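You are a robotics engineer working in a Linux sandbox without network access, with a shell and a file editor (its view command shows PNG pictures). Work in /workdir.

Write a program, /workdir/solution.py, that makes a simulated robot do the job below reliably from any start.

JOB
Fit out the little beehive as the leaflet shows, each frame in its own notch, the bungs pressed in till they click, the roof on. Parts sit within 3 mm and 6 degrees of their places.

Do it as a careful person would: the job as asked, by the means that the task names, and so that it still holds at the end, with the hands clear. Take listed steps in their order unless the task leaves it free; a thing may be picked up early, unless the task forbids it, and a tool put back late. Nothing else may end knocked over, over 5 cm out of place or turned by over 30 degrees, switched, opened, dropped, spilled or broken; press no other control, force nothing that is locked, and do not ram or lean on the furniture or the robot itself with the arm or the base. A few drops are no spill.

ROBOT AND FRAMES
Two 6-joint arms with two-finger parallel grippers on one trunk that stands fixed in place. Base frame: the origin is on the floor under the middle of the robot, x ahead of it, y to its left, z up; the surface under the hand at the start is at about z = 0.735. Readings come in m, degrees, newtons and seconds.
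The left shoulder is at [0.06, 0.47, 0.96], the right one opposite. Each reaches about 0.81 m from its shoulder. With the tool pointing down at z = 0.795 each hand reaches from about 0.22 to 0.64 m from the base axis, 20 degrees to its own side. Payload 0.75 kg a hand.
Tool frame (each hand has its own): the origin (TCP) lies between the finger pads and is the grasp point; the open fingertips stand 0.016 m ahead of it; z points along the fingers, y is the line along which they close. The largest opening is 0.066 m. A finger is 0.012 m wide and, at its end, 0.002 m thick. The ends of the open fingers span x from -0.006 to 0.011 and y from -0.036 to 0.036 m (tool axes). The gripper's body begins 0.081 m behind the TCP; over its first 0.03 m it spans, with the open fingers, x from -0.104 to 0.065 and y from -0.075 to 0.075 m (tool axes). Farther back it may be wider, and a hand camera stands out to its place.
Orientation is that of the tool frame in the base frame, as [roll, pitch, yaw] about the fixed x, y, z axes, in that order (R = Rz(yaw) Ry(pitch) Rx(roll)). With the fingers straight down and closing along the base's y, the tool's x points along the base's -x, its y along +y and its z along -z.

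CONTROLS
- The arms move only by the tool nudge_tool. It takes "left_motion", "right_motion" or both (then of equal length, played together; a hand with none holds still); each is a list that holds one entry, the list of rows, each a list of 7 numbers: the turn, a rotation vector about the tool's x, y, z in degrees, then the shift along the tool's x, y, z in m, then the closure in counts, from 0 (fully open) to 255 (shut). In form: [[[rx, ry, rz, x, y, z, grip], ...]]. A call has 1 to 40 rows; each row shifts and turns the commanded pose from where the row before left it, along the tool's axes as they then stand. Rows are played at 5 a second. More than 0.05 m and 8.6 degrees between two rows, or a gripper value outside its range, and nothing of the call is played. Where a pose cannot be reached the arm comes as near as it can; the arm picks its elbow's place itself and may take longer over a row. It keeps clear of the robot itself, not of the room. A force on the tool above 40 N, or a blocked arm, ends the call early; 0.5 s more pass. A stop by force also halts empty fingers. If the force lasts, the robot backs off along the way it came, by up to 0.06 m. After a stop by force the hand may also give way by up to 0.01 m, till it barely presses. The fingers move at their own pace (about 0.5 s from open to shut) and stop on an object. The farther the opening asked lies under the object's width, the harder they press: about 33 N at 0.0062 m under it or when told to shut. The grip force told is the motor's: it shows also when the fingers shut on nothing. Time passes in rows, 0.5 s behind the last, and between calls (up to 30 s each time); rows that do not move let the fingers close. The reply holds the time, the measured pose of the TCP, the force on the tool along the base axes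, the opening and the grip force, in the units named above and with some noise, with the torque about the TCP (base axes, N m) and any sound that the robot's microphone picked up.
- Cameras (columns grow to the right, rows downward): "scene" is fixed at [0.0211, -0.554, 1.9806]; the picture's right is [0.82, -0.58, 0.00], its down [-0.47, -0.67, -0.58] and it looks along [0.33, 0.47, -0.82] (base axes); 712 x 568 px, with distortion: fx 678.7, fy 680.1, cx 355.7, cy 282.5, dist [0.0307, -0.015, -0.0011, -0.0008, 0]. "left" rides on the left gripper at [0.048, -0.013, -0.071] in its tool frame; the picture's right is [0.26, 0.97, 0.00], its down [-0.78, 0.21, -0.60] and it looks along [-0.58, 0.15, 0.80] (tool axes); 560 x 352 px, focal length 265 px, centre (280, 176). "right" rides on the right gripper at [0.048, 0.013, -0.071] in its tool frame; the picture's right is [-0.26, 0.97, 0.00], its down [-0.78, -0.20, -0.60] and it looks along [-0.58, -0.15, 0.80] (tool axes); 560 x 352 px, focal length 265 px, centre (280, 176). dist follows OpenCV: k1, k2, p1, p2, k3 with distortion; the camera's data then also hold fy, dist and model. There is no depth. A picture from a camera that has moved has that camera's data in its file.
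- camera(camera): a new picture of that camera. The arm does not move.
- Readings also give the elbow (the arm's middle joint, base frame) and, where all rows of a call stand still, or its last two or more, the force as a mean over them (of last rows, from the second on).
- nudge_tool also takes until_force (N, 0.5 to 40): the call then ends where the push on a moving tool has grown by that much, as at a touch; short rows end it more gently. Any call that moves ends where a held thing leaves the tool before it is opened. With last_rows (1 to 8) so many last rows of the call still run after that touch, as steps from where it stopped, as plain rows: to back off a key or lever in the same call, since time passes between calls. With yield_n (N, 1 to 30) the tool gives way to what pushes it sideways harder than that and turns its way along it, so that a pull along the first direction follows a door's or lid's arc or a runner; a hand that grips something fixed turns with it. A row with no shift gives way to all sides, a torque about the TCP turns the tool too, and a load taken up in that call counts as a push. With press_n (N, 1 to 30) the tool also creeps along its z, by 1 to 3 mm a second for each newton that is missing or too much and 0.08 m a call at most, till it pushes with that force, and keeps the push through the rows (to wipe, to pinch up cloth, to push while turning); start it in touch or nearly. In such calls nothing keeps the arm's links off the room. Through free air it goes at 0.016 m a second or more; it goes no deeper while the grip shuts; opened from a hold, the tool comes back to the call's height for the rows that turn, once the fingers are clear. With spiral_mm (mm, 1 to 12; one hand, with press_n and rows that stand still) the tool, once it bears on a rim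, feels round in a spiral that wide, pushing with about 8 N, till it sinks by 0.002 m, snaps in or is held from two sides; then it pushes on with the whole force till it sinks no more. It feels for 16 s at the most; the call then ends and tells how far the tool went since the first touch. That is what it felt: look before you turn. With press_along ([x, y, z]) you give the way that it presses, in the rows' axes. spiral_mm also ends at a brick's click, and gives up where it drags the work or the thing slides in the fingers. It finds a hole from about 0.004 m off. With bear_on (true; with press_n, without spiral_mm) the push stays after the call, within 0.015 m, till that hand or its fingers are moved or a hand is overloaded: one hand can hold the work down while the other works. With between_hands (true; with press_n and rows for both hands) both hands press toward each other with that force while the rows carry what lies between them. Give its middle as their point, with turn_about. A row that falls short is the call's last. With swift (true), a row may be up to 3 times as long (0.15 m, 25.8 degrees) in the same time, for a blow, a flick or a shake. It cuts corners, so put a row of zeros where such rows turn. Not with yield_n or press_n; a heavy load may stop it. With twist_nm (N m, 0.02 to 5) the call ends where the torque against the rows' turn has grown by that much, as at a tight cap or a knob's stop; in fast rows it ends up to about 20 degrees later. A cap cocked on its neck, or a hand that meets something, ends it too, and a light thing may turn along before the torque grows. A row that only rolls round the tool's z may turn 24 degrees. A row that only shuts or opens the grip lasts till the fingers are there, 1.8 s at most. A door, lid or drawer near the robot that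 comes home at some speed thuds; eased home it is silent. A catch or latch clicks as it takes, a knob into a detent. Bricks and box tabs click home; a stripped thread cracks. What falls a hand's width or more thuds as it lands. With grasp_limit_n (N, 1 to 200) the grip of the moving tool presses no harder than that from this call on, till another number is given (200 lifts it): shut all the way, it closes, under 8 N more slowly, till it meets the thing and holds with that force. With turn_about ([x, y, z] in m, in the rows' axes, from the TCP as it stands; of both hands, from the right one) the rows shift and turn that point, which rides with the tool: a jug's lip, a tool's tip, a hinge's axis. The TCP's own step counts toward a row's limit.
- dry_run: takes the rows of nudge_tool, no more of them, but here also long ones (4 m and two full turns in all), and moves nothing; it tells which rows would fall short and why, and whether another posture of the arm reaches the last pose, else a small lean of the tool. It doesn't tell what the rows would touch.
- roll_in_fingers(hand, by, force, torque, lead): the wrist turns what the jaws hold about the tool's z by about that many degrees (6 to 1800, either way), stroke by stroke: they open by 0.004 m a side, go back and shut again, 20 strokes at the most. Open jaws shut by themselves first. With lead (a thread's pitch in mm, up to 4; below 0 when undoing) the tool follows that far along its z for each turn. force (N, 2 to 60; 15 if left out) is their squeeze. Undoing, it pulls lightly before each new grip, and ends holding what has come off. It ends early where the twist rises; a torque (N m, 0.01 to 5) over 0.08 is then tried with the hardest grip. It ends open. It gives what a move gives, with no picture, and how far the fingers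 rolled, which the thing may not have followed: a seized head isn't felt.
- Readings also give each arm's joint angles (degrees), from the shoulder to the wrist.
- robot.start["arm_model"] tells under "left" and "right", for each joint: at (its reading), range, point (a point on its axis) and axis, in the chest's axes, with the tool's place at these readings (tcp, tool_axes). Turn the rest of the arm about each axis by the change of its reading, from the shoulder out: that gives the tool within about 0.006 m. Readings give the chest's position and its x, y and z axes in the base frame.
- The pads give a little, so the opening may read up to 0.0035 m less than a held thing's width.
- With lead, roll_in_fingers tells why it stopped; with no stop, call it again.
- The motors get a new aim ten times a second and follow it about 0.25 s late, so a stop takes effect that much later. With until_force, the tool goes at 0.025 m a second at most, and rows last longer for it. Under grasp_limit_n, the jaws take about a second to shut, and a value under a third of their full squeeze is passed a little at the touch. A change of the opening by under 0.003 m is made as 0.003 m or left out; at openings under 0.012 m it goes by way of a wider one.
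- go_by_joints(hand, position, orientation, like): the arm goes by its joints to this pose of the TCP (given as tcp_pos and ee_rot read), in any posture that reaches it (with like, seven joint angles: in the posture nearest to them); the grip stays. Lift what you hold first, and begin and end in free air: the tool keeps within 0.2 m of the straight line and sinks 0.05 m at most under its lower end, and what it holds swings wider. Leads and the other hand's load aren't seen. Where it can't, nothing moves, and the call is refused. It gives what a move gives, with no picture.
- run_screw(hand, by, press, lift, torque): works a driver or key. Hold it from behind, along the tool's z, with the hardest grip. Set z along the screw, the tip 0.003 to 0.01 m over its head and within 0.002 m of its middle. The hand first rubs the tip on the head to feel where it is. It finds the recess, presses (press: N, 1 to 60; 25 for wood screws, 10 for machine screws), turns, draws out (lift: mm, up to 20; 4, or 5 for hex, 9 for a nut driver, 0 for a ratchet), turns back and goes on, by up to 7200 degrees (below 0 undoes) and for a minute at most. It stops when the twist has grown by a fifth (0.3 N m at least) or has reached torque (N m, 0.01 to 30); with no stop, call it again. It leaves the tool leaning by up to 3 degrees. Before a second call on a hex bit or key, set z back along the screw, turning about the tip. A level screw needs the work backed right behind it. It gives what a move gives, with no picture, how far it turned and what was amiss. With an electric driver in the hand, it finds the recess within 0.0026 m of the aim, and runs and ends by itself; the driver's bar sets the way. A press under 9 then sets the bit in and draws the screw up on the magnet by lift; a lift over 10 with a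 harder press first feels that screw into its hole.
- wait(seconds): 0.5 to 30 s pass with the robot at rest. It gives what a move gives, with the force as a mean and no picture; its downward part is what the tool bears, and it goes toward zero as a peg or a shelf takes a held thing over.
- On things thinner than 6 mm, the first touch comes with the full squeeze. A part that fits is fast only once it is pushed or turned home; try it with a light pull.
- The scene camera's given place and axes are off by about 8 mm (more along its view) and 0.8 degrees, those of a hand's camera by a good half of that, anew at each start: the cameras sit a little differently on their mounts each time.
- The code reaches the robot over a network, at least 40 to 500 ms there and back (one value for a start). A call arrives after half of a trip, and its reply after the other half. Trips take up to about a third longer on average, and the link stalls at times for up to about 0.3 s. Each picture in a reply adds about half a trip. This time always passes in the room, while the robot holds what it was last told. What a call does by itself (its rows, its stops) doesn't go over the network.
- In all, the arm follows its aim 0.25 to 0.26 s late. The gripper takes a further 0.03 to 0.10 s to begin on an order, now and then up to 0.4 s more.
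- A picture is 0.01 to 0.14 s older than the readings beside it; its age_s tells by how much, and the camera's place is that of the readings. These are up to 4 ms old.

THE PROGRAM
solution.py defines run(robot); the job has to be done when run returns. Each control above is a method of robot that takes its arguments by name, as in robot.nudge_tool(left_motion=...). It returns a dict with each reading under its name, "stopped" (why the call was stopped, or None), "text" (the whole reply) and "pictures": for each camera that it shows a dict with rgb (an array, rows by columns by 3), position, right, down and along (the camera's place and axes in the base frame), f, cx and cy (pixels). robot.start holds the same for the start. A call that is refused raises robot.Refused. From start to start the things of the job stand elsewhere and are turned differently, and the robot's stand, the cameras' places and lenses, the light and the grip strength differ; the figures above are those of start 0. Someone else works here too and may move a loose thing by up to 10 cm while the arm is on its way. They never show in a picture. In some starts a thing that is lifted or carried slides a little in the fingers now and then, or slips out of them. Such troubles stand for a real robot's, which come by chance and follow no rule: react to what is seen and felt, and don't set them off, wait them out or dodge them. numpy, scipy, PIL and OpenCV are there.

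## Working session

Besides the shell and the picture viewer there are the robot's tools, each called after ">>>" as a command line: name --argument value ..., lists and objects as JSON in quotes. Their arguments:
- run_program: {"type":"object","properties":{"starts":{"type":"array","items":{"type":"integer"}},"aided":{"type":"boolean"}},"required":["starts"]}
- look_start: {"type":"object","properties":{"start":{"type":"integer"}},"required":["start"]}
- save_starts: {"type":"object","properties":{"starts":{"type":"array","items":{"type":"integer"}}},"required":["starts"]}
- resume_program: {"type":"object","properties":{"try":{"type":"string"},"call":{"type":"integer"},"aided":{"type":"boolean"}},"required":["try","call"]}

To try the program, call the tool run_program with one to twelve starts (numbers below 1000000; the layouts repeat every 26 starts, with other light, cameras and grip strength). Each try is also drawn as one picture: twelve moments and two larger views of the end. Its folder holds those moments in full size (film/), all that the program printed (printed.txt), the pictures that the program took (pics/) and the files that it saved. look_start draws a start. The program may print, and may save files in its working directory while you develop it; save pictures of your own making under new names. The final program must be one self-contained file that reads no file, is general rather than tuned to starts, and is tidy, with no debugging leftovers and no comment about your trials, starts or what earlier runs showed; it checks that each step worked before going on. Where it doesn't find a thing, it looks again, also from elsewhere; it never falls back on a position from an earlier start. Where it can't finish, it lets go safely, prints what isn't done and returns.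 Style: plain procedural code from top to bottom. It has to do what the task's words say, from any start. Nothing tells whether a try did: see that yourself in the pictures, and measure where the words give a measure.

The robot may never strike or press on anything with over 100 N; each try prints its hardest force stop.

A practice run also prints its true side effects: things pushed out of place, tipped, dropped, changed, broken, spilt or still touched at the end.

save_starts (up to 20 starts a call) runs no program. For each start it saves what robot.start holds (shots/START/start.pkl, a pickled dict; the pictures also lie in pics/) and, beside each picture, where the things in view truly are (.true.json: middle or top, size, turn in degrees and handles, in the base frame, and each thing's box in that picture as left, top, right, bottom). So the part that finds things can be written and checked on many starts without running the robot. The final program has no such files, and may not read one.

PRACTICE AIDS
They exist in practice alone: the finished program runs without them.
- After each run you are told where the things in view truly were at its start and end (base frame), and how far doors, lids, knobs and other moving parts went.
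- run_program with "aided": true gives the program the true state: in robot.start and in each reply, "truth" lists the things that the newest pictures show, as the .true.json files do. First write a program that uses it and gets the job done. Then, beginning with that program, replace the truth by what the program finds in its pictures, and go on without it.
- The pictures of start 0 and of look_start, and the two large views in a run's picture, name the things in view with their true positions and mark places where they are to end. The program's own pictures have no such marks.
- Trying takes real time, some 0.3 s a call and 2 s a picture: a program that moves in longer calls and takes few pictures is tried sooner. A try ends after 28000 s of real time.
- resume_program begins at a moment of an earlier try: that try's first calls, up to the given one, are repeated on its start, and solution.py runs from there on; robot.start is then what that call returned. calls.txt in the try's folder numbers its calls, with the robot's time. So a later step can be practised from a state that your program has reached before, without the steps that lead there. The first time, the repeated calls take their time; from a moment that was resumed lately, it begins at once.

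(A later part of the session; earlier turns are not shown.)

```bash
cd /workdir && cat src/i_*; cat dbg.py xr.py; cat t86.py
```

```text
# ---------------------------------------------------------------- taking and putting

def pad_of(T):
    return apply(T, [PAD])[0]


def motions_of(hand, point):
    """How a point of the tool shifts and turns in the room for a degree of each joint."""
    return np.kron(np.eye(2), tool_pose(hand)[:3, :3]) @ derivative(lambda q: tool_pose(hand, q) @ shift(point), arms[hand]['q'])


def creep(robot, hand, point, move, twist):
    """Moves a point of the tool a little, mainly down, without turning back shoulder or elbow, which have much play."""
    scale = spread([0.15, 0.15, 0.4], 0.4)
    least = np.array([-np.inf, -12 * move[2], -12 * move[2], -np.inf, -np.inf, -np.inf])
    effects = np.vstack([motions_of(hand, point) / scale[:, None], np.eye(6)])
    step = lsq_linear(effects, np.r_[np.r_[move, twist] / scale, np.zeros(6)], (least, np.inf)).x
    if not send(robot, hand, [arms[hand]['command'] + step]):
        raise Trouble('the %s arm was stopped' % hand)


def hover(robot, hand, P):
    """Goes straight to P and ends with the joints' play taken up downward, so that the tool can creep down from there."""
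    for _ in range(3):
        path = straight(hand, tool_pose(hand), P, 0.008)
        higher = path - np.outer(np.linspace(0, 1, len(path) + 1)[1:], [0, 0.7, 0.7, 0, -1.4, 0])
        free = follow(robot, hand, np.clip(np.vstack([higher, (higher[-1] + path[-1]) / 2, path[-1]]), LOWEST, HIGHEST))
        error = pad_of(tool_pose(hand)) - pad_of(P)
        if not free or error[2] > 0.012:
            raise Trouble('the %s arm was held up' % hand)
        if np.hypot(*error[:2]) < 0.003 and error[2] > -0.008:
            return
        note('hover again', error * 1000)  #D


def lower(robot, hand, goal, point=PAD, mouth=0.0, snug=False):
    """Creeps down to goal, keeping a point of the tool over its place, and most slowly at the height of the mouth. Under
    a snug mouth, which guides the part, it steers gently. It stops early at a touch. Returns the height that is left."""
    arm, owed = arms[hand], 0
    while True:
        now = tool_pose(hand)
        error, twist = apply(goal - now, [point])[0], as_step(goal @ inverse(now))[3:]
        TRACE.append(np.r_[error * 1000, np.degrees(np.linalg.norm(twist)), owed * 1000, arm['force'][2]])  #D
        height, friction = -error[2], 2.1 / max(lever_of(hand, arm['q']), 0.2)
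        if height < 0.0007 or owed > 0.018 or (owed > 0.003 and arm['force'][2] > friction + 2):
            trace()  #D
            return height
        if snug and height < mouth:
            sideways, down, twist = np.clip(0.5 * error[:2], -0.0005, 0.0005), 0.003, 0 * twist
        else:
            sideways, down = np.clip(0.8 * error[:2], -0.003, 0.003), np.clip(0.3 * abs(height - mouth) + 0.0012, 0.0015, 0.004)
        down = min(down, height + 0.001)
        creep(robot, hand, point, np.r_[sideways, -down], 0.3 * twist)
        owed = max(0, owed + down + apply(tool_pose(hand) - now, [point])[0, 2])


def centre(robot, hand, goal, steps):
    """Shifts the held part sideways, in so many steps at the most, till it hangs over where it is with the tool at goal.
    Returns how far off it stays."""
    point = things[arms[hand]['held']]['in tool'][:3, 3]
    for count in itertools.count():
        error = apply(goal - tool_pose(hand), [point])[0] * [1, 1, 0]
        note('centre', error * 1000)  #D
        if np.linalg.norm(error) < 0.0009 or count == steps:
            return np.linalg.norm(error)
        creep(robot, hand, point, 0.7 * error, np.zeros(3))


def lift(robot, hand, height):
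    """Raises the tool straight up, and adds to the command while the soft joints leave it short of that height."""
    arm, path = arms[hand], straight(hand, tool_pose(hand), shift(height * Z) @ tool_pose(hand), 0.006)
    free = follow(robot, hand, path, True)
    for _ in range(3):
        if free and (tool_pose(hand, path[-1]) - tool_pose(hand))[2, 3] > 0.004:
            note('lift short', (tool_pose(hand, path[-1]) - tool_pose(hand))[2, 3] * 1000)  #D
            free = send(robot, hand, [arm['command'] + path[-1] - arm['q']])
    if not free:
        raise Trouble('the %s arm was stopped while lifting' % hand)


def opening_for(name, P, width, gaps):
    """The widest of these openings that has room."""
    return min(next((width + gap for gap in gaps if hand_room(name, P[None], width + gap)[0] > 0.0025), width + gaps[-1]), OPEN)


def measure_held(pictures, hand):
    """Finds how the part sits in the fingers."""
    name, tool = arms[hand]['held'], tool_pose(hand)
    thing, views = things[name], [(picture, model_of(name), screens(name)) for picture in pictures]
    fit, slid = (search(views, tool @ thing['in tool'], covariance(mm, degrees, inverse(thing['in tool']) @ shift(PAD)))
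                 for mm, degrees in ((1.5, [1.5, 3, 1.5]), ([6, 1.5, 6], [2, 15, 2])))
    if 0.8 * merit(slid) > merit(fit):
        fit = slid
    note('held', name, len(pictures), 'score %.2f n %d' % (fit['score'], fit['count']), shift(-PAD) @ inverse(tool) @ fit['pose'] @ inverse(thing['in tool']) @ shift(PAD), 'width %.1f' % (arms[hand]['width'] * 1000), 'SLID' * (fit is slid))  #D
    if fit['score'] < 0.4 or arms[hand]['width'] < 0.003:
        raise Trouble('the %s is not seen in the fingers' % name)
    poses = fit['pose'] @ likenesses(thing['kind'], 1)
    thing['in tool'] = inverse(tool) @ poses[apart(tool @ thing['in tool'], poses)[1].argmin()]


def take(robot, name, hand, grasp, width, lean=np.eye(4), **_):
    """Grips a part where it stands, or where the other hand holds it, and lifts it clear."""
    arm, other, thing = arms[hand], OTHER[hand], things[name]
    P = thing['pose'] @ grasp @ lean
    free_hand(robot, hand)
    arm['grip'] = opening_for(name, P, width, (0.022, 0.016, 0.012, 0.009, 0.007))
    travel(robot, hand, joints_for(hand, backed(P)))
    picture = photograph(robot, hand)
    fit = sight(picture, name)
    note('before', name, fit, inverse(thing['pose']) @ fit['pose'], 'opening', arm['grip'])  #D
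    if fit['score'] < 0.45 or fit['strain'] > 30:
        thing['pose'] = None
        raise Trouble('the %s is no longer there' % name)
    note_fit(name, fit)
    if notice_changes(picture):
        raise Trouble('something near the %s has moved' % name)
    P, height = thing['pose'] @ grasp @ lean, way_out(name)
    for _ in range(3):
        hover(robot, hand, shift(ABOVE * Z) @ P)
        if lower(robot, hand, shift(0.0005 * Z) @ P) < 0.003:
            break
        lift(robot, hand, ABOVE)
    else:
        raise Trouble('the fingers did not get down to the %s' % name)
    set_grip(robot, hand, 0)
    note('closed', arm['width'], width)  #D
    if not -0.0045 < arm['width'] - width < 0.003:
        set_grip(robot, hand, opening_for(name, P, width, (0.016, 0.012, 0.007)))
        raise Trouble('the fingers did not close on the %s' % name)
    handed = arms[other]['held']
    if handed:
        set_grip(robot, other, 0.04)
        follow(robot, other, straight(other, tool_pose(other), tool_pose(other) @ shift(-0.05 * Z), 0.008))
    arm['held'], arms[other]['held'] = name, None
    thing.update({'in tool': inverse(grasp), 'width': width, 'on hive': False})
    lift(robot, hand, height)
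    measure_held([photograph(robot, hand)], hand)
    sunk = pad_of(tool_pose(hand))[2] - pad_of(tool_pose(hand) @ thing['in tool'] @ grasp)[2]
    if sunk > 0.01 and height < 0.04 and not handed:
        lift(robot, hand, sunk - height)
        let_go(robot, hand)
        raise Trouble('the %s hung by the fingertips only' % name)


def watch(robot, hand, goal, base):
    """Brings the other hand's camera to where it sees from the side how the held part goes onto base, if it can."""
    other, name = OTHER[hand], arms[hand]['held']
    stages = [(model_of(name), tool @ things[name]['in tool'], tool) for tool in (tool_pose(hand), goal)]
    stages.append((model_of(base), things[base]['pose'], goal))
    coming = joints_for(hand, np.array([goal, backed(goal)]))
    q = viewpoints(other, pad_of(tool_pose(hand) + goal) / 2 - 0.02 * Z, (0.19, 0.34), (20, 55), 12000)[:600]
    q = q[clearance(other, q, OPEN, coming) > 0.02][:120]
    scores = np.ones(len(q))
    for number, camera in enumerate(tool_pose(other, q) @ arms[other]['camera']):
        for model, T, tool in stages:
            picture = dict(arms[other]['open view'], view=inverse(camera))
            picture['hidden'] = picture['hidden'] | mask_of(picture, finger_solids(arms[hand]['width']) + HAND_BODY, tool)
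            blinds = screens(name, base) + [(model_of(name), tool @ things[name]['in tool']), stages[2][:2]]
            scores[number] *= len(shown(picture, model, T, blinds))
        scores[number] *= 0.1 + (camera[:3, 2] @ goal[:3, 1]) ** 2
    note('watch', len(q), *([tool_pose(other, q[scores.argmax()]) @ arms[other]['camera']] if len(q) else []))  #D
    if scores.any():
        arms[other]['grip'] = OPEN
        travel(robot, other, q[scores.argmax()])
    return scores.any()


def base_in(picture, base):
    """The pose in which the picture shows the thing that a part is to go on, or None if it does not show well enough."""
    for _ in range(2):
        T = things[base]['pose']
        doubt = covariance(0.8, 0.25, inverse(picture['view'] @ T)) + covariance([0.7, 0.7, 0], [0, 0, 0.3])
        fit = refine([(picture, model_of(base), screens(base))], T, T, doubt, (6, 4, 3, 2, 2))
        note('base', 'score %.2f n %d strain %.1f' % (fit['score'], fit['count'], fit['strain']), inverse(T) @ fit['pose'])  #D
        if fit['count'] < 100:
            break
        if fit['score'] > 0.45:
            return fit['pose']
        follow_hive(dict(picture))
    return None


def aim(robot, hand, watched, base, seat):
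    """Looks at the held part and at the thing base that it is to go on; returns the tool's pose that seats it."""
    own = photograph(robot, hand)
    side = photograph(robot, OTHER[hand]) if watched else None
    in_side = base_in(side, base) if watched else None
    in_own = base_in(own, base) if base != 'table' else None
    if watched and in_side is None and in_own is None:
        raise Trouble('the %s is not seen where it was' % base)
    T = things[base]['pose'] if in_own is None else in_own
    if in_side is None:
        measure_held([own], hand)
    else:
        side['view'] = side['view'] @ in_side @ inverse(T)
        measure_held([side] if in_own is None else [side, own], hand)
    return T @ seat @ inverse(things[arms[hand]['held']]['in tool'])


def heights_over(hand, goal):
    """How far the held part's corners are above where they are with the tool at goal."""
    thing = things[arms[hand]['held']]
    return apply(tool_pose(hand) - goal, apply(thing['in tool'], corners_of(thing['kind'])))[:, 2]


def back_off(robot, hand):
    P = tool_pose(hand)
    path = np.concatenate([between(P, shift(0.012 * Z) @ P, 3), between(shift(0.012 * Z) @ P, backed(P), 4)])
    follow(robot, hand, np.clip(joints_for(hand, path), LOWEST, HIGHEST), True)


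def let_go(robot, hand):
    """Opens the fingers as far as there is room and draws the hand back."""
    arm, P = arms[hand], tool_pose(hand)
    name = arm['held']
    thing = things[name]
    thing.update(pose=P @ thing['in tool'], last=(P @ thing['in tool'])[:3, 3], doubt=covariance([2, 2, 5], 3))
    set_grip(robot, hand, opening_for(name, shift(-0.002 * Z) @ P, thing['width'], (0.012, 0.009, 0.007, 0.005, 0.004)))
    arm['held'] = None
    back_off(robot, hand)


def way_in(hand, place):
    """With the present grip: the cost of putting the held part in a place, its seat there, and the height to let it go at."""
    name = arms[hand]['held']
    thing = things[name]
    _, q, cost = putting(hand, name, place, inverse(thing['in tool'])[None], np.array([thing['width']]), 0)
    cost += np.abs(q - arms[hand]['q']).sum(-1) / 500
    drop, like, _ = np.unravel_index(cost.argmin(), cost.shape)
    return cost.min(), place['pose'] @ likenesses(thing['kind'])[like], place['drops'][drop]


def put(robot, hand, place):
    """Carries the held part to a place, lowers it through one narrow mouth after the other, and lets it go."""
    name, base, gates = arms[hand]['held'], place['base'], list(place['gates'])
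    thing, front = things[name], -place['lead'] * berth_pose(place)[:3, 0]
    _, seat, _ = way_in(hand, place)
    goal = things[base]['pose'] @ seat @ inverse(thing['in tool'])
    free_hand(robot, hand)
    travel(robot, hand, joints_for(hand, shift((gates[0] + ABOVE) * Z + front) @ goal))
    watched = base != 'table' and watch(robot, hand, goal, base)
    goal = aim(robot, hand, watched, base, seat)
    for attempt in range(6):
        cost, _, drop = way_in(hand, place)
        if not np.isfinite(cost):
            raise Trouble('the %s has slid in the fingers' % name)
        goal = shift(random.normal(size=3) * [1, 1, 0] * 0.0003 * max(attempt - 1, 0)) @ goal
        hover(robot, hand, shift((gates[0] + 0.012) * Z + 0.1 * front) @ goal)
        while gates:
            end = gates[0] - 0.008 if gates[1:] else drop or -0.002
            leading = apply(thing['in tool'], [(place['gates'][0] - gates[0]) * Z])[0]
            lower(robot, hand, shift(end * Z) @ goal, leading, gates[0] - 0.002 - end, not (gates[1:] or place['loose']))
            goal = aim(robot, hand, watched, base, seat)
            heights = heights_over(hand, goal)
            note('gate', gates[0], 'end', end, 'heights %.1f %.1f' % (heights.min() * 1000, heights.max() * 1000), inverse(goal @ thing['in tool']) @ tool_pose(hand) @ thing['in tool'])  #D
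            if heights.max() > max(end, 0) + np.clip((gates[0] - end) / 2, 0.003, 0.005):
                break
            if not gates[1:] and centre(robot, hand, goal, 5 * place['loose']) > place['slack'] + 0.0002 * attempt:
                break
            del gates[0]
        else:
            note('seated', name, 'drop', drop, 'attempt', attempt)  #D
            let_go(robot, hand)
            return thing.update({'pose': things[base]['pose'] @ seat, 'on hive': base != 'table'})
        if place['loose']:
            gates = list(place['gates'])
        lift(robot, hand, max(0.008, gates[0] + 0.008 - heights.min()))
    raise Trouble('the %s does not go into its place' % name)


def hand_over(robot, hand, home):
    """Passes the held part to the other hand for a better grip, and tells whether a way to do so was found."""
    name, plan = arms[hand]['held'], plan_hand_over(hand, home)
    if plan:
        free_hand(robot, hand)
        travel(robot, hand, plan[0])
        measure_held([photograph(robot, hand)], hand)
        things[name].update(pose=tool_pose(hand) @ things[name]['in tool'], doubt=covariance(2, 2))
        take(robot, name, OTHER[hand], *plan[1:])
    return bool(plan)


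def clicks():
    return sum('snap' in sound or 'click' in sound for sound in sounds)


def press(robot, hand, spot, force):
    """Comes down on the tool's pose spot and pushes, by steps, till something clicks or this force is reached.
    Returns the height of the first touch."""
    arm, heard = arms[hand], clicks()
    hover(robot, hand, shift(0.018 * Z) @ spot)
    height, start = lower(robot, hand, spot), tool_pose(hand)
    for _ in range(14):
        now, motions = tool_pose(hand), motions_of(hand, PAD)
        error, twist = pad_of(start) - pad_of(now), as_step(start @ inverse(now))[3:]
        push = -3 * motions[2] * np.degrees(1) ** 2 / STIFFNESS
        free = send(robot, hand, [arm['command'] + push + np.linalg.solve(motions, np.r_[0.3 * error[:2], 0, 0.4 * twist])])
        if not free or clicks() > heard or arm['force'][2] > force or np.linalg.norm(arm['force']) > 33:
            break
    note('press', force, arm['force'], sounds[-1], 'height %.1f' % (height * 1000))  #D
    lift(robot, hand, 0.025)
    return height


def press_home(robot, name, home):
    """Presses a bung in with the fingertips, on either side in turn, as it goes in askew."""
    G, widths, _ = grasps_of('bung')
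    options = [(hand, *putting(hand, name, home, G, widths, 0.6)) for hand in HANDS]
    hand, P, _, cost = min(options, key=lambda option: option[3].min())
    P = P.reshape(-1, 4, 4)[cost.argmin()]
    tip = min(apply(P, FINGER_POINTS * [1, 0, 1]), key=lambda point: point[2])
    top = berth_pose(home)[:3, 3] + corners_of('bung')[:, 2].max() * Z
    spots = itertools.cycle([shift(top - tip + side * np.cross(Z, P[:3, 1])) @ P for side in (0.006, -0.006)])
    free_hand(robot, hand)
    arms[hand]['grip'] = 0.012
    travel(robot, hand, joints_for(hand, backed(shift(top - tip) @ P)))
    heard = clicks()
    for force in (13, 24, 27, 30, 30, 30):
        if clicks() == heard:
            press(robot, hand, next(spots), force)
    heights = [press(robot, hand, next(spots), 21) for _ in range(2)]
    if clicks() == heard and max(heights) > 0.001:
        things[name]['pose'] = None
        raise Trouble('the %s does not click in' % name)


# ---- debugging aids (not in the final program)
import pickle, time, os
np.set_printoptions(precision=2, suppress=True, linewidth=220)
LOG = []
def short(v):
    if isinstance(v, dict) and 'score' in v: return 'score %.2f n %d strain %.1f at %s' % (v['score'], v['count'], v['strain'], short(v['pose']))
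    if isinstance(v, np.ndarray) and v.shape == (4, 4): return str(np.r_[v[:3, 3] * 1000, Rotation.from_matrix(v[:3, :3]).as_euler('xyz', degrees=True)].round(1))
    if isinstance(v, float): return '%.4g' % v
    return str(v)
CLOCK = {'t': 0, 'calls': 0}
def say(*a):
    with open('notes.txt', 'a') as f: print(*a, file=f)
def note(*a): say('[%d %.0fs]' % (CLOCK['calls'], CLOCK['t']), *map(short, a))
def draw(picture, items, scale=2, flip=True):
    im = cv2.resize((255 * (picture['rgb'][..., ::-1] / 255.) ** 0.75).astype(np.uint8), None, fx=scale, fy=scale, interpolation=cv2.INTER_CUBIC)
    for k, (M, T) in enumerate(items):
        i = shown(picture, M, T, [it for m, it in enumerate(items) if m != k])
        for u in (project(picture, apply(picture['view'] @ T, M['points'][i])) + 0.5) * scale - 0.5:
            cv2.circle(im, (int(u[0] * 16), int(u[1] * 16)), 9, (255, 0, 255), -1, cv2.LINE_AA, 4)
    return im[::-1, ::-1].copy() if flip and 'q' in picture else im
PICS = []
class Spy:
    def __init__(s, robot): s.robot, s.start, s.Refused = robot, robot.start, robot.Refused
    def __getattr__(s, name):
        def call(**k):
            r = getattr(s.robot, name)(**k); CLOCK['calls'] += 1; CLOCK['t'] = r.get('t', CLOCK['t']); CLOCK['last'] = r
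            if name == 'nudge_tool': LOG.append(dict(call=CLOCK['calls'], k=k, r={a: b for a, b in r.items() if a not in ('pictures', 'truth')}, before={h: (a['q'].copy(), a['command'].copy()) for h, a in arms.items()}))
            if r.get('truth'): CLOCK['truth'] = r['truth']
            if r.get('stopped') or 'short' in r.get('text', ''): note('STOP', r.get('stopped'), [l for l in r['text'].split('\n') if 'short' in l])
            return r
        return call
_photograph = photograph
def photograph(robot, camera):
    p = _photograph(robot, camera); p['camera'] = camera; p['call'] = CLOCK['calls']; p['truth'] = CLOCK['last'].get('truth')
    p['things'] = {k: dict(v) for k, v in things.items()}; p['arms'] = {k: dict(v, **{'open view': None}) for k, v in arms.items()}; p['tag'] = CLOCK.get('tag')
    PICS.append({k: v for k, v in p.items() if k not in ('light', 'hidden', 'hsv')}); return p
def dump():
    pickle.dump(dict(pics=[{k: v for k, v in p.items() if isinstance(k, str) and k not in ('light', 'hidden', 'hsv')} for p in PICS], things=things, arms={k: dict(v, **{'open view': None}) for k, v in arms.items()}, log=LOG), open('log.pkl', 'wb'))
def load(path):
    D = pickle.load(open(path, 'rb')); things.clear(); things.update(D['things']); arms.clear(); arms.update(D['arms'])
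    if len(D['pics']) < 20: D['pics'] = [ready(p) for p in D['pics']]
    return D
def ready(p):
    p = dict(develop(p), view=p['view']); a = p['arms']
    if 'q' in p:
        p['hidden'] = mask_of(p, finger_solids(p['width']), inverse(a[p['camera']]['camera'] @ p['view']))
    keep = dict(arms); arms.update(a)
    for h in HANDS:
        if h != p['camera'] and (a[h]['held'] or p['camera'] == 'scene'): p['hidden'] |= mask_of(p, finger_solids(a[h]['width']) + HAND_BODY, tool_pose(h))
    arms.update(keep)
    return p
def restore(p):
    things.clear(); things.update({k: dict(v) for k, v in p['things'].items()}); arms.clear(); arms.update({k: dict(v) for k, v in p['arms'].items()})
TRACE = []
def trace():
    say('   lower', ' | '.join('%.1f %.1f %.1f r%.1f o%.0f f%.0f' % tuple(t) for t in (TRACE if len(TRACE) < 9 else TRACE[:2] + TRACE[-6:])), '(%d)' % len(TRACE)); TRACE.clear()
def checkpoint():
    slim = {h: dict(a, **{'open view': {k: v for k, v in a['open view'].items() if k in ('f', 'cx', 'cy', 'hidden', 'rgb')}}) for h, a in arms.items()}
    pickle.dump(dict(things=things, arms=slim, scene=scene), open('ck%d.pkl' % CLOCK['calls'], 'wb')); note('CHECKPOINT')
def resume(path):
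    D = pickle.load(open(path, 'rb')); things.update(D['things']); arms.update(D['arms']); scene.update(D['scene']); CLOCK['calls'] = int(path.split('ck')[-1][:-4])
def homes(): return sum(leaflet(), [])
_run = run
def run(robot):
    try: _run(Spy(robot))
    finally: dump()
# drop benchmark: t86.py part/parts glob 'old=>new'...
import sys,glob
src=open('core.py').read()
for a in sys.argv[3:]:
    x,y=a.split('=>'); assert x in src,x; src=src.replace(x,y)
exec(src); exec(open('dbg.py').read())
N=[]
def note(*a): N.append(a)
i,n=map(int,sys.argv[1].split('/'))
class Out(Exception): pass
for f in sorted(sum((glob.glob('v/drop/%s.pkl'%g) for g in sys.argv[2].split(',')),[]))[i::n]:
    E=pickle.load(open(f,'rb')); restore(E['pics'][0]); name=E['name']; P=[ready(p) for p in E['pics']]; things[name]['last']=E['last']
    def look_over(robot,points,pictures,count):
        if len(pictures)+count>len(P): raise Out
        return P[:len(pictures)+count]
    t=time.time(); N.clear()
    try: ok=look_for(None,name)
    except Out: ok=False
    T=things[name]['pose']; e=ok and np.linalg.norm(apply(T,[middle_of(things[name]['kind'])])[0]-E['true'][0])*1000
    tl=ok and np.degrees(np.arccos(T[2,2]))
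    print('ok  ' if ok and e<10 and abs(tl-E['true'][1])<12 else 'WRONG' if ok else 'none',f[7:-4],name,'pics %d/%d'%(N[-1][2],len(P)),'tilt',E['true'][1],'away %.0f'%(np.hypot(*(E['true'][0]-E['last'])[:2])*1000),'%.0fs'%(time.time()-t),'err %.1f tilt %.0f score %.2f n %d'%(e,tl,N[-1][-1]['score'],N[-1][-1]['count']) if ok else '',flush=True)
```

```bash
cd /workdir && ls -t v | head -20; ls v/drop | wc -l; ls -t /tmp/*.txt /tmp/*.log 2>/dev/null | head; cat ev.py; df -h . | tail -1; nproc; free -m
```

```text
b.txt
a.txt
drop
m.png
src_bak8
det
src_bak7
src_bak6
src_bak5
src_bak4
src_bak3
src_bak2
src_bak1
before_wrap.py
cols.npy
o2.txt
o1.txt
tints.pkl
b1.txt
b2.txt
91
# per-run summary: troubles, attempts, own misses and (aided) true misses
import sys,re,glob,pickle,os,numpy as np
np.set_printoptions(precision=1,suppress=True,linewidth=220)
PL={'entrance block':[(-72.55,0,788)],'landing board':[(-105,0,765.6)],'honey frame':[(0,97,814.2),(0,-39,814.2)],'foundation frame':[(0,63,814.2),(0,-5,814.2)],'brood frame':[(0,29,814.2)],'queen excluder':[(0,-66,811.2)],'frame feeder':[(0,-95,812.9)],'crown board':[(0,0,871.8)],'feed hole bung':[(0,69.5,871),(0,-69.5,871)],'hive roof':[(0,0,883)]}
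for d in sorted(sum((glob.glob('runs/'+a+'*') for a in sys.argv[1:]),[])):
    L=open(d+'/notes.txt').read().split('\n')
    print('==',d,L[-2][:14])
    print('  attempts',' '.join('%s:%s'%(re.search(r'seated (.*) drop',l).group(1).replace(' ','')[:7],l.split()[-1]) for l in L if ' seated ' in l),'| presses',sum('] press' in l for l in L))
    for l in L:
        if re.search('TROUBLE|STOP|GONE|NOT FOUND|HIVE MOVED',l): print('  ',l[:130])
    M={}
    for l in L:
        m=re.search(r'MISS (.*) \[(.*)\] (.*)',l)
        if m: M[m.group(1)]=(np.array(m.group(2).split(),float),float(m.group(3)))
    print('  own ',' '.join('%s %.1f/%.0f'%(k.replace(' ','')[:7],np.linalg.norm(v[0]),v[1]) for k,v in M.items() if 'bung' not in k))
    if not os.path.exists(d+'/log.pkl'): continue
    last={}
    for p in pickle.load(open(d+'/log.pkl','rb'))['pics']:
        h=[t for t in p['truth'] or [] if t['name']=='mating hive box']
        if not h: continue
        a=np.radians(h[0]['yaw']+90); R=np.array([[np.cos(a),np.sin(a),0],[-np.sin(a),np.cos(a),0],[0,0,1]])
        for t in p['truth']:
            for k,place in enumerate(PL.get(t['name'],[])):
                e=R@(np.array(t['centre'])-[*h[0]['centre'][:2],0])*1000-[29.1,0,0]-place
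                if np.linalg.norm(e)<15: last[t['name'][:7]+str(k)]=(e,t['tilt'],(t['yaw']-h[0]['yaw']+90)%180-90)
    if last: print('  true',' '.join('%s %.1f/%d/%d'%(k,np.linalg.norm(e),t,y*('feed h' not in k))+(str(e) if np.linalg.norm(e)>2.2 else '') for k,(e,t,y) in last.items()))
/dev/vda        252G  5.6G   76G   7% /
2
               total        used        free      shared  buff/cache   available
Mem:            3984         332        3673          13         204        3651
Swap:              0           0           0
```

```bash
cd /workdir && cat v/a.txt v/b.txt | sort -k2 | cut -c1-130
```

```text
ok   00_0092 first bung pics 2/2 tilt 0 away 7 2s err 2.1 tilt 1 score 0.79 n 119
ok   00_0192 landing board pics 2/2 tilt 0 away 4 1s err 0.9 tilt 2 score 0.82 n 343
ok   00_0388 frame 3 pics 4/8 tilt 90 away 29 37s err 3.0 tilt 90 score 0.74 n 1538
ok   00_1472 frame 1 pics 2/2 tilt 0 away 88 5s err 1.2 tilt 1 score 0.78 n 515
ok   00_3048 feeder pics 2/2 tilt 0 away 2 4s err 3.3 tilt 1 score 0.64 n 414
ok   00_3059 queen excluder pics 2/2 tilt 88 away 24 5s err 3.7 tilt 88 score 0.67 n 580
ok   00_3304 queen excluder pics 2/2 tilt 4 away 10 5s err 6.4 tilt 5 score 0.66 n 315
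ok   00_3562 queen excluder pics 2/2 tilt 88 away 50 5s err 4.3 tilt 94 score 0.69 n 556
ok   00_3759 crown board pics 2/2 tilt 8 away 3 3s err 1.6 tilt 7 score 0.71 n 1400
ok   00_4378 second bung pics 2/2 tilt 0 away 1 2s err 4.0 tilt 2 score 0.84 n 112
ok   00_4565 roof pics 4/4 tilt 8 away 18 33s err 3.2 tilt 8 score 0.69 n 1440
ok   01_0079 entrance block pics 2/2 tilt 90 away 31 2s err 1.2 tilt 90 score 0.84 n 177
ok   01_0174 landing board pics 2/2 tilt 0 away 27 1s err 0.6 tilt 2 score 0.86 n 254
ok   01_0256 frame 5 pics 2/2 tilt 0 away 2 6s err 0.8 tilt 0 score 0.85 n 415
ok   01_0486 frame 1 pics 2/2 tilt 0 away 28 5s err 0.7 tilt 0 score 0.80 n 496
ok   01_0939 crown board pics 2/2 tilt 0 away 1 3s err 0.3 tilt 0 score 0.75 n 1450
ok   01_0962 first bung pics 2/2 tilt 92 away 22 2s err 2.6 tilt 91 score 0.81 n 110
ok   03_0157 landing board pics 2/2 tilt 0 away 17 1s err 1.1 tilt 1 score 0.83 n 255
ok   03_0166 first bung pics 2/2 tilt 0 away 18 2s err 1.4 tilt 2 score 0.78 n 114
ok   03_0250 frame 5 pics 2/2 tilt 0 away 1 5s err 1.1 tilt 2 score 0.88 n 353
ok   03_0583 frame 1 pics 2/2 tilt 24 away 20 5s err 1.0 tilt 22 score 0.78 n 537
ok   03_0693 queen excluder pics 2/2 tilt 10 away 8 6s err 4.2 tilt 6 score 0.77 n 401
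ok   03_0775 feeder pics 2/2 tilt 0 away 2 6s err 0.9 tilt 0 score 0.84 n 667
ok   03_0863 crown board pics 2/2 tilt 0 away 1 2s err 1.2 tilt 1 score 0.83 n 1223
ok   03_0918 first bung pics 2/8 tilt 180 away 102 2s err 1.1 tilt 179 score 0.75 n 134
ok   05_0079 entrance block pics 2/2 tilt 0 away 5 2s err 0.7 tilt 1 score 0.74 n 181
ok   05_0287 frame 4 pics 2/2 tilt 0 away 1 5s err 0.9 tilt 1 score 0.85 n 325
ok   05_0625 queen excluder pics 2/2 tilt 10 away 6 5s err 4.0 tilt 6 score 0.65 n 402
ok   05_0793 crown board pics 2/2 tilt 1 away 0 3s err 0.5 tilt 1 score 0.77 n 1361
ok   05_1162 roof pics 2/2 tilt 0 away 1 2s err 0.8 tilt 0 score 0.72 n 887
ok   07_0143 landing board pics 2/2 tilt 0 away 55 1s err 1.1 tilt 1 score 0.78 n 264
ok   07_0652 queen excluder pics 2/2 tilt 10 away 5 6s err 4.6 tilt 5 score 0.72 n 416
ok   07_0789 feeder pics 2/2 tilt 90 away 104 5s err 1.4 tilt 90 score 0.74 n 281
ok   11_0140 landing board pics 8/8 tilt 0 away 216 50s err 1.1 tilt 2 score 0.68 n 740
ok   11_0515 frame 1 pics 2/2 tilt 0 away 3 5s err 0.6 tilt 0 score 0.69 n 368
ok   11_0761 feeder pics 4/4 tilt 90 away 89 29s err 0.8 tilt 90 score 0.74 n 570
ok   11_0912 first bung pics 2/8 tilt 180 away 42 2s err 0.9 tilt 179 score 0.72 n 139
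ok   11_1239 roof pics 2/2 tilt 1 away 4 2s err 1.4 tilt 1 score 0.72 n 844
ok   12_0179 landing board pics 4/4 tilt 158 away 104 17s err 1.9 tilt 159 score 0.82 n 360
ok   12_0627 queen excluder pics 4/8 tilt 31 away 23 41s err 0.7 tilt 31 score 0.73 n 694
ok   12_0854 crown board pics 2/2 tilt 3 away 1 2s err 0.8 tilt 3 score 0.89 n 1128
ok   12_1843 crown board pics 2/2 tilt 0 away 1 2s err 2.1 tilt 0 score 0.81 n 1162
ok   12_2592 crown board pics 2/2 tilt 0 away 3 3s err 2.0 tilt 0 score 0.55 n 1313
none 00_0076 entrance block pics 4/4 tilt 121 away 104 12s 
none 00_0319 frame 4 pics 8/8 tilt 84 away 49 103s 
WRONG 00_2685 queen excluder pics 2/2 tilt 70 away 23 5s err 68.7 tilt 42 score 0.57 n 256
WRONG 00_3278 queen excluder pics 2/4 tilt 0 away 15 5s err 20.5 tilt 0 score 0.69 n 284
WRONG 00_3298 queen excluder pics 2/2 tilt 4 away 30 5s err 29.3 tilt 5 score 0.64 n 297
WRONG 00_3336 queen excluder pics 2/2 tilt 6 away 17 5s err 42.5 tilt 0 score 0.68 n 87
none 00_4213 crown board pics 8/8 tilt 0 away 24 129s 
WRONG 01_0603 queen excluder pics 2/4 tilt 42 away 9 4s err 73.1 tilt 31 score 0.77 n 140
none 01_0706 queen excluder pics 8/8 tilt 88 away 289 96s 
WRONG 01_0764 feeder pics 2/2 tilt 0 away 13 5s err 16.5 tilt 3 score 0.65 n 524
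none 01_1179 roof pics 8/8 tilt 180 away 173 112s 
WRONG 03_0078 entrance block pics 2/2 tilt 103 away 45 2s err 6.2 tilt 90 score 0.70 n 148
none 07_0416 frame 3 pics 8/8 tilt 86 away 73 72s 
none 07_1117 second bung pics 8/8 tilt 51 away 92 20s 
WRONG 12_0506 frame 2 pics 2/2 tilt 0 away 74 5s err 75.9 tilt 1 score 0.83 n 350
none 12_2840 roof pics 8/8 tilt 153 away 121 116s 
```

```bash
cd /workdir && cat t84.py; cat sub.py; grep -l "no free way" runs/*/notes.txt; grep -c "way grade" runs/04[0-5]*/notes.txt | tr '\n' ' '; ls runs/043_start85 runs/045_start7 | head -60
```

```text
import sys,glob,re
exec(open('core.py').read()); exec(open('dbg.py').read())
def note(*a): pass
for d,want in (('043_start85','roof'),('043_start79','roof'),('043_start95','second bung'),('043_start93','landing board'),('043_start90','entrance block')):
    cks=sorted(glob.glob('runs/'+d+'/ck*.pkl'),key=lambda s:int(s.split('ck')[-1][:-4])); out=[]
    for ck,(name,kind,home) in zip(cks,homes()):
        if name!=want: continue
        things.clear(); resume(ck)
        m=plan_move(name,home); hand=m['hand']; th=things[name]
        arms[OTHER[hand]]['q']=np.array([-60,-25,112,0,90,0.]); arms[hand].update(held=name,grip=0,q=joints_for(hand,shift(way_out(name)*Z)@th['pose']@m['grasp']))
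        th.update({'in tool':inverse(m['grasp']),'width':m['width']}); place=m['place']
        seat=way_in(hand,place)[1]; goal=joints_for(hand,shift((place['gates'][0]+ABOVE)*Z-place['lead']*berth_pose(place)[:3,0])@things[place['base']]['pose']@seat@m['grasp'])
        print(d,name,short(th['pose']),arms[hand]['q'],goal)
        for k,st in enumerate(itertools.islice(ways_to(hand,goal),25)):
            if k not in (3,10,17): continue
            q=np.vstack([st[0]]+[eased(a,b,hand) for a,b in zip(st,st[1:])]); T=tool_pose(hand,q)@th['in tool']
            pts=arm_points(hand,q); S=standing(); R=np.array([room_around(*pts,[o for o in S if o!=n]) for n in S])
            print(' ',k,way_grade(hand,st),'maxtilt %.0f'%np.degrees(np.arccos(T[:,2,2].min())),' '.join('%s%d@%d'%(S[r.argmin()][:2],r.min()*1000,t[2,3]*1000-744) for r,t in list(zip(R.T,T))[::2]))
def sub(f,a,b):
    f='/workdir/src/'+f+'.py'; s=open(f).read(); assert s.count(a)==1,(f,s.count(a),a); open(f,'w').write(s.replace(a,b))
A,B,C,D,E,F,G,H,I,J='a_geo b_models c_vision d_arm e_space f_look g_find h_plan i_move j_job'.split()
runs/038_start35/notes.txt
runs/041_start51/notes.txt
runs/043_start85/notes.txt
runs/045_start1/notes.txt
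runs/045_start11/notes.txt
runs/045_start7/notes.txt
runs/040_start30/notes.txt:4 runs/040_start31/notes.txt:5 runs/040_start33/notes.txt:7 runs/040_start34/notes.txt:3 runs/040_start37/notes.txt:4 runs/040_start38/notes.txt:4 runs/040_start40/notes.txt:2 runs/040_start41/notes.txt:4 runs/040_start42/notes.txt:5 runs/040_start43/notes.txt:4 runs/040_start44/notes.txt:3 runs/040_start53/notes.txt:2 runs/041_start42/notes.txt:4 runs/041_start45/notes.txt:2 runs/041_start48/notes.txt:5 runs/041_start50/notes.txt:4 runs/041_start51/notes.txt:4 runs/041_start52/notes.txt:4 runs/041_start54/notes.txt:3 runs/041_start55/notes.txt:8 runs/041_start58/notes.txt:4 runs/041_start61/notes.txt:5 runs/041_start65/notes.txt:5 runs/041_start68/notes.txt:4 runs/042_start42/notes.txt:0 runs/043_start48/notes.txt:5 runs/043_start79/notes.txt:2 runs/043_start82/notes.txt:3 runs/043_start83/notes.txt:3 runs/043_start85/notes.txt:4 runs/043_start86/notes.txt:3 runs/043_start88/notes.txt:4 runs/043_start89/notes.txt:4 runs/043_start90/notes.txt:4 runs/043_start92/notes.txt:3 runs/043_start93/notes.txt:4 runs/043_start95/notes.txt:5 runs/045_start0/notes.txt:28 runs/045_start1/notes.txt:9 runs/045_start11/notes.txt:8 runs/045_start12/notes.txt:20 runs/045_start17/notes.txt:6 runs/045_start3/notes.txt:7 runs/045_start5/notes.txt:6 runs/045_start7/notes.txt:16 runs/043_start85:
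calls.txt
ck137.pkl
ck232.pkl
ck330.pkl
ck391.pkl
ck452.pkl
ck517.pkl
ck584.pkl
ck59.pkl
ck649.pkl
ck684.pkl
ck784.pkl
ck876.pkl
ck938.pkl
ck98.pkl
film.png
notes.txt
printed.txt
solution.py

runs/045_start7:
calls.txt
ck1057.pkl
ck1074.pkl
ck1082.pkl
ck1089.pkl
ck1097.pkl
ck1107.pkl
ck1117.pkl
ck1164.pkl
ck1171.pkl
ck1180.pkl
ck126.pkl
ck1288.pkl
ck1341.pkl
ck143.pkl
ck208.pkl
ck306.pkl
ck326.pkl
ck396.pkl
ck416.pkl
ck513.pkl
ck517.pkl
ck584.pkl
ck650.pkl
ck652.pkl
ck674.pkl
ck772.pkl
ck789.pkl
ck83.pkl
ck902.pkl
ck921.pkl
ck961.pkl
film
film.png
log.pkl
notes.txt
pics
printed.txt
```

```bash
cd /workdir && for d in 038_start35 041_start51 043_start85 045_start1 045_start11 045_start7; do echo "== $d"; grep -B3 -A4 "no free way" runs/$d/notes.txt | cut -c1-170 | head -24; done
```

```text
== 038_start35
[171 460s] held queen excluder 1 score 0.66 n 189 [-0.  -0.3  0.  -0.2 -0.4  0.6] width 10.9 
[171 460s] HAND OVER 200 60 33.05 [ 42.27  31.67 100.03  94.15  86.98 140.57] [-16.2   0.   88.1 180.  -40.   -0. ] 0.01
[171 460s] way grade 0 84
[171 460s] TROUBLE the right arm finds no free way
[178 478s] HAND OVER 200 60 33.15 [ 54.53  36.02  96.35 113.41  67.75 135.5 ] [-11.2   0.   86.3 180.  -50.   -0. ] 0.01
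[181 497s] held queen excluder 1 score 0.81 n 189 [ 0.1 -0.2 -0.   0.  -0.5 -0.1] width 10.9 
[183 506s] before queen excluder score 0.82 n 186 strain 1.7 at [ 278.2  113.9  877.9    1.3   -0.2 -153.1] [-0.4 -1.5 -0.4  0.6 -0.   2.2] opening 0.032
   lower 0.1 1.2 -15.0 r0.4 o0 f3 | 0.9 0.6 -11.6 r0.1 o1 f4 | 0.6 0.3 -8.4 r0.2 o1 f2 | -0.1 0.9 -4.5 r0.2 o1 f4 | 0.2 -0.2 -1.4 r0.3 o1 f3 | 0.4 -0.4 1.2 r0.4 o0 f4 (6)
== 041_start51
[894 1689s] closed 0.0155 0.016
[896 1691s] held roof 1 score 0.65 n 280 [-0.8  0.   0.2 -0.9 -0.6  0.3] width 15.5 
[896 1691s] way grade 0 84
[896 1691s] TROUBLE the right arm finds no free way
[898 1702s] lift short 4.277
[908 1735s] watch 120 [ 355.3   44.1  993.1 -129.1  -19.4  -90.8]
[912 1751s] base score 0.71 n 314 strain 0.2 [ 0.1 -0.1  0.2 -0.   0.   0.1]
[912 1751s] base score 0.00 n 0 strain 0.0 [0. 0. 0. 0. 0. 0.]
== 043_start85
[888 1637s] closed 0.0157 0.016
[890 1639s] held roof 1 score 0.71 n 195 [ 1.  -0.1 -0.7 -0.  -0.1 -0. ] width 15.7 
[890 1639s] way grade 0 84
[890 1639s] TROUBLE the right arm finds no free way
[899 1661s] watch 120 [ 340.4  -39.8 1016.5 -134.3    7.2  -93.5]
[903 1676s] base score 0.69 n 327 strain 0.4 [-0.2  0.7  0.1  0.   0.1  0.1]
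[903 1676s] base score 0.00 n 0 strain 0.0 [0. 0. 0. 0. 0. 0.]
[903 1676s] held roof 1 score 0.68 n 549 [ 0.4 -0.3 -0.7 -0.6 -0.3  0.1] width 15.7 
== 045_start1
[848 2459s] held queen excluder 1 score 0.63 n 226 [-1.5  0.7 -0.3 -0.4 -0.4  0.2] width 10.9 
[848 2459s] HAND OVER 200 60 7.242 [  91.28   38.34   83.7  -104.42   69.9  -147.22] [  5.7   0.   85.3 180.  -55.  180. ] 0.01
[848 2459s] way grade 0 84
[848 2459s] TROUBLE the right arm finds no free way
[855 2477s] HAND OVER 200 60 7.24 [  87.62   43.02   84.16 -107.28   69.39 -141.55] [  5.7   0.   85.3 180.  -55.  180. ] 0.01
[857 2488s] held queen excluder 1 score 0.74 n 274 [-0.2  0.2  0.3 -0.9 -2.3  0. ] width 10.9 
[859 2497s] before queen excluder score 0.80 n 183 strain 0.5 at [318.  140.3 877.7  -1.6  -0.1  63. ] [ 0.3 -0.6 -0.5 -1.   0.5  0.7] opening 0.032
   lower -1.0 -0.4 -13.0 r0.2 o0 f2 | -0.2 -1.0 -8.7 r0.4 o0 f4 | 0.1 -0.5 -5.2 r0.5 o0 f4 | 0.2 0.4 -2.9 r0.4 o1 f4 | -0.2 0.7 -1.0 r0.5 o1 f4 | 0.5 1.0 2.2 r0.4 o0 f2 (
== 045_start11
[444 953s] LOOKED frame 2 True truth ([0.555, 0.01, 0.814], -90.0, 0) ([0.68, 0.024, 0.753], 2.0, 89)
[444 953s] PLAN frame 2 left 20.42 (0.6, 10) [577.4 218.9 804.2 105.   38.3 113.8] False
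[444 953s] way grade 0 84
[444 953s] TROUBLE the left arm finds no free way
[447 978s] confirm frame 2 score 0.35 n 315 strain 2.5 at [625.3 283.7 748.5  49.8  -0.6  -0.3]
[447 978s] CHECKPOINT
[452 993s] spot frame 2 2  NOT FOUND
[457 1018s] spot frame 2 4  NOT FOUND
== 045_start7
[154 441s] closed 0.0352 0.036
[156 444s] held landing board 1 score 0.58 n 96 [-0.6 -0.  -0.7 -0.4  1.5  0.7] width 35.1 SLID
[156 444s] way grade 0 84
[156 444s] TROUBLE the right arm finds no free way
[161 458s] held landing board 1 score 0.58 n 98 [-0.  -0.   0.  -0.1  0.1  0.3] width 35.1 
   lower -1.4 1.7 -19.4 r0.3 o0 f1 | -1.0 2.4 -15.4 r0.4 o0 f3 | -1.6 0.1 -12.6 r0.5 o1 f2 | -0.4 -0.5 -9.4 r0.5 o1 f4 | 0.7 -0.9 -7.3 r0.5 o1 f2 | 1.3 -0.2 -6.0 r0.5 o2 
[170 465s] held landing board 1 score 0.76 n 92 [-0.3  0.  -0.5  0.  -0.9 -0.1] width 34.9 
[170 465s] gate 0.006 end -0.002 heights 0.8 1.6 [-1.1  1.2  1.2  0.  -1.1 -0.4]
--
[1300 2832s] closed 0.0155 0.016
[1302 2834s] held roof 1 score 0.65 n 189 [-2.1  0.2  0.6 -0.3 -0.9 -0. ] width 15.6 SLID
[1302 2834s] way grade 0 84
[1302 2834s] TROUBLE the right arm finds no free way
[1310 2849s] way grade 2 24
[1311 2856s] watch 120 [ 329.5    3.3 1015.3 -150.9   50.2 -134.4]
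[1315 2872s] base score 0.75 n 286 strain 0.7 [-0.5 -0.1 -1.   0.   0.1  0. ]
[1315 2872s] base score 0.00 n 0 strain 0.0 [0. 0. 0. 0. 0. 0.]
```

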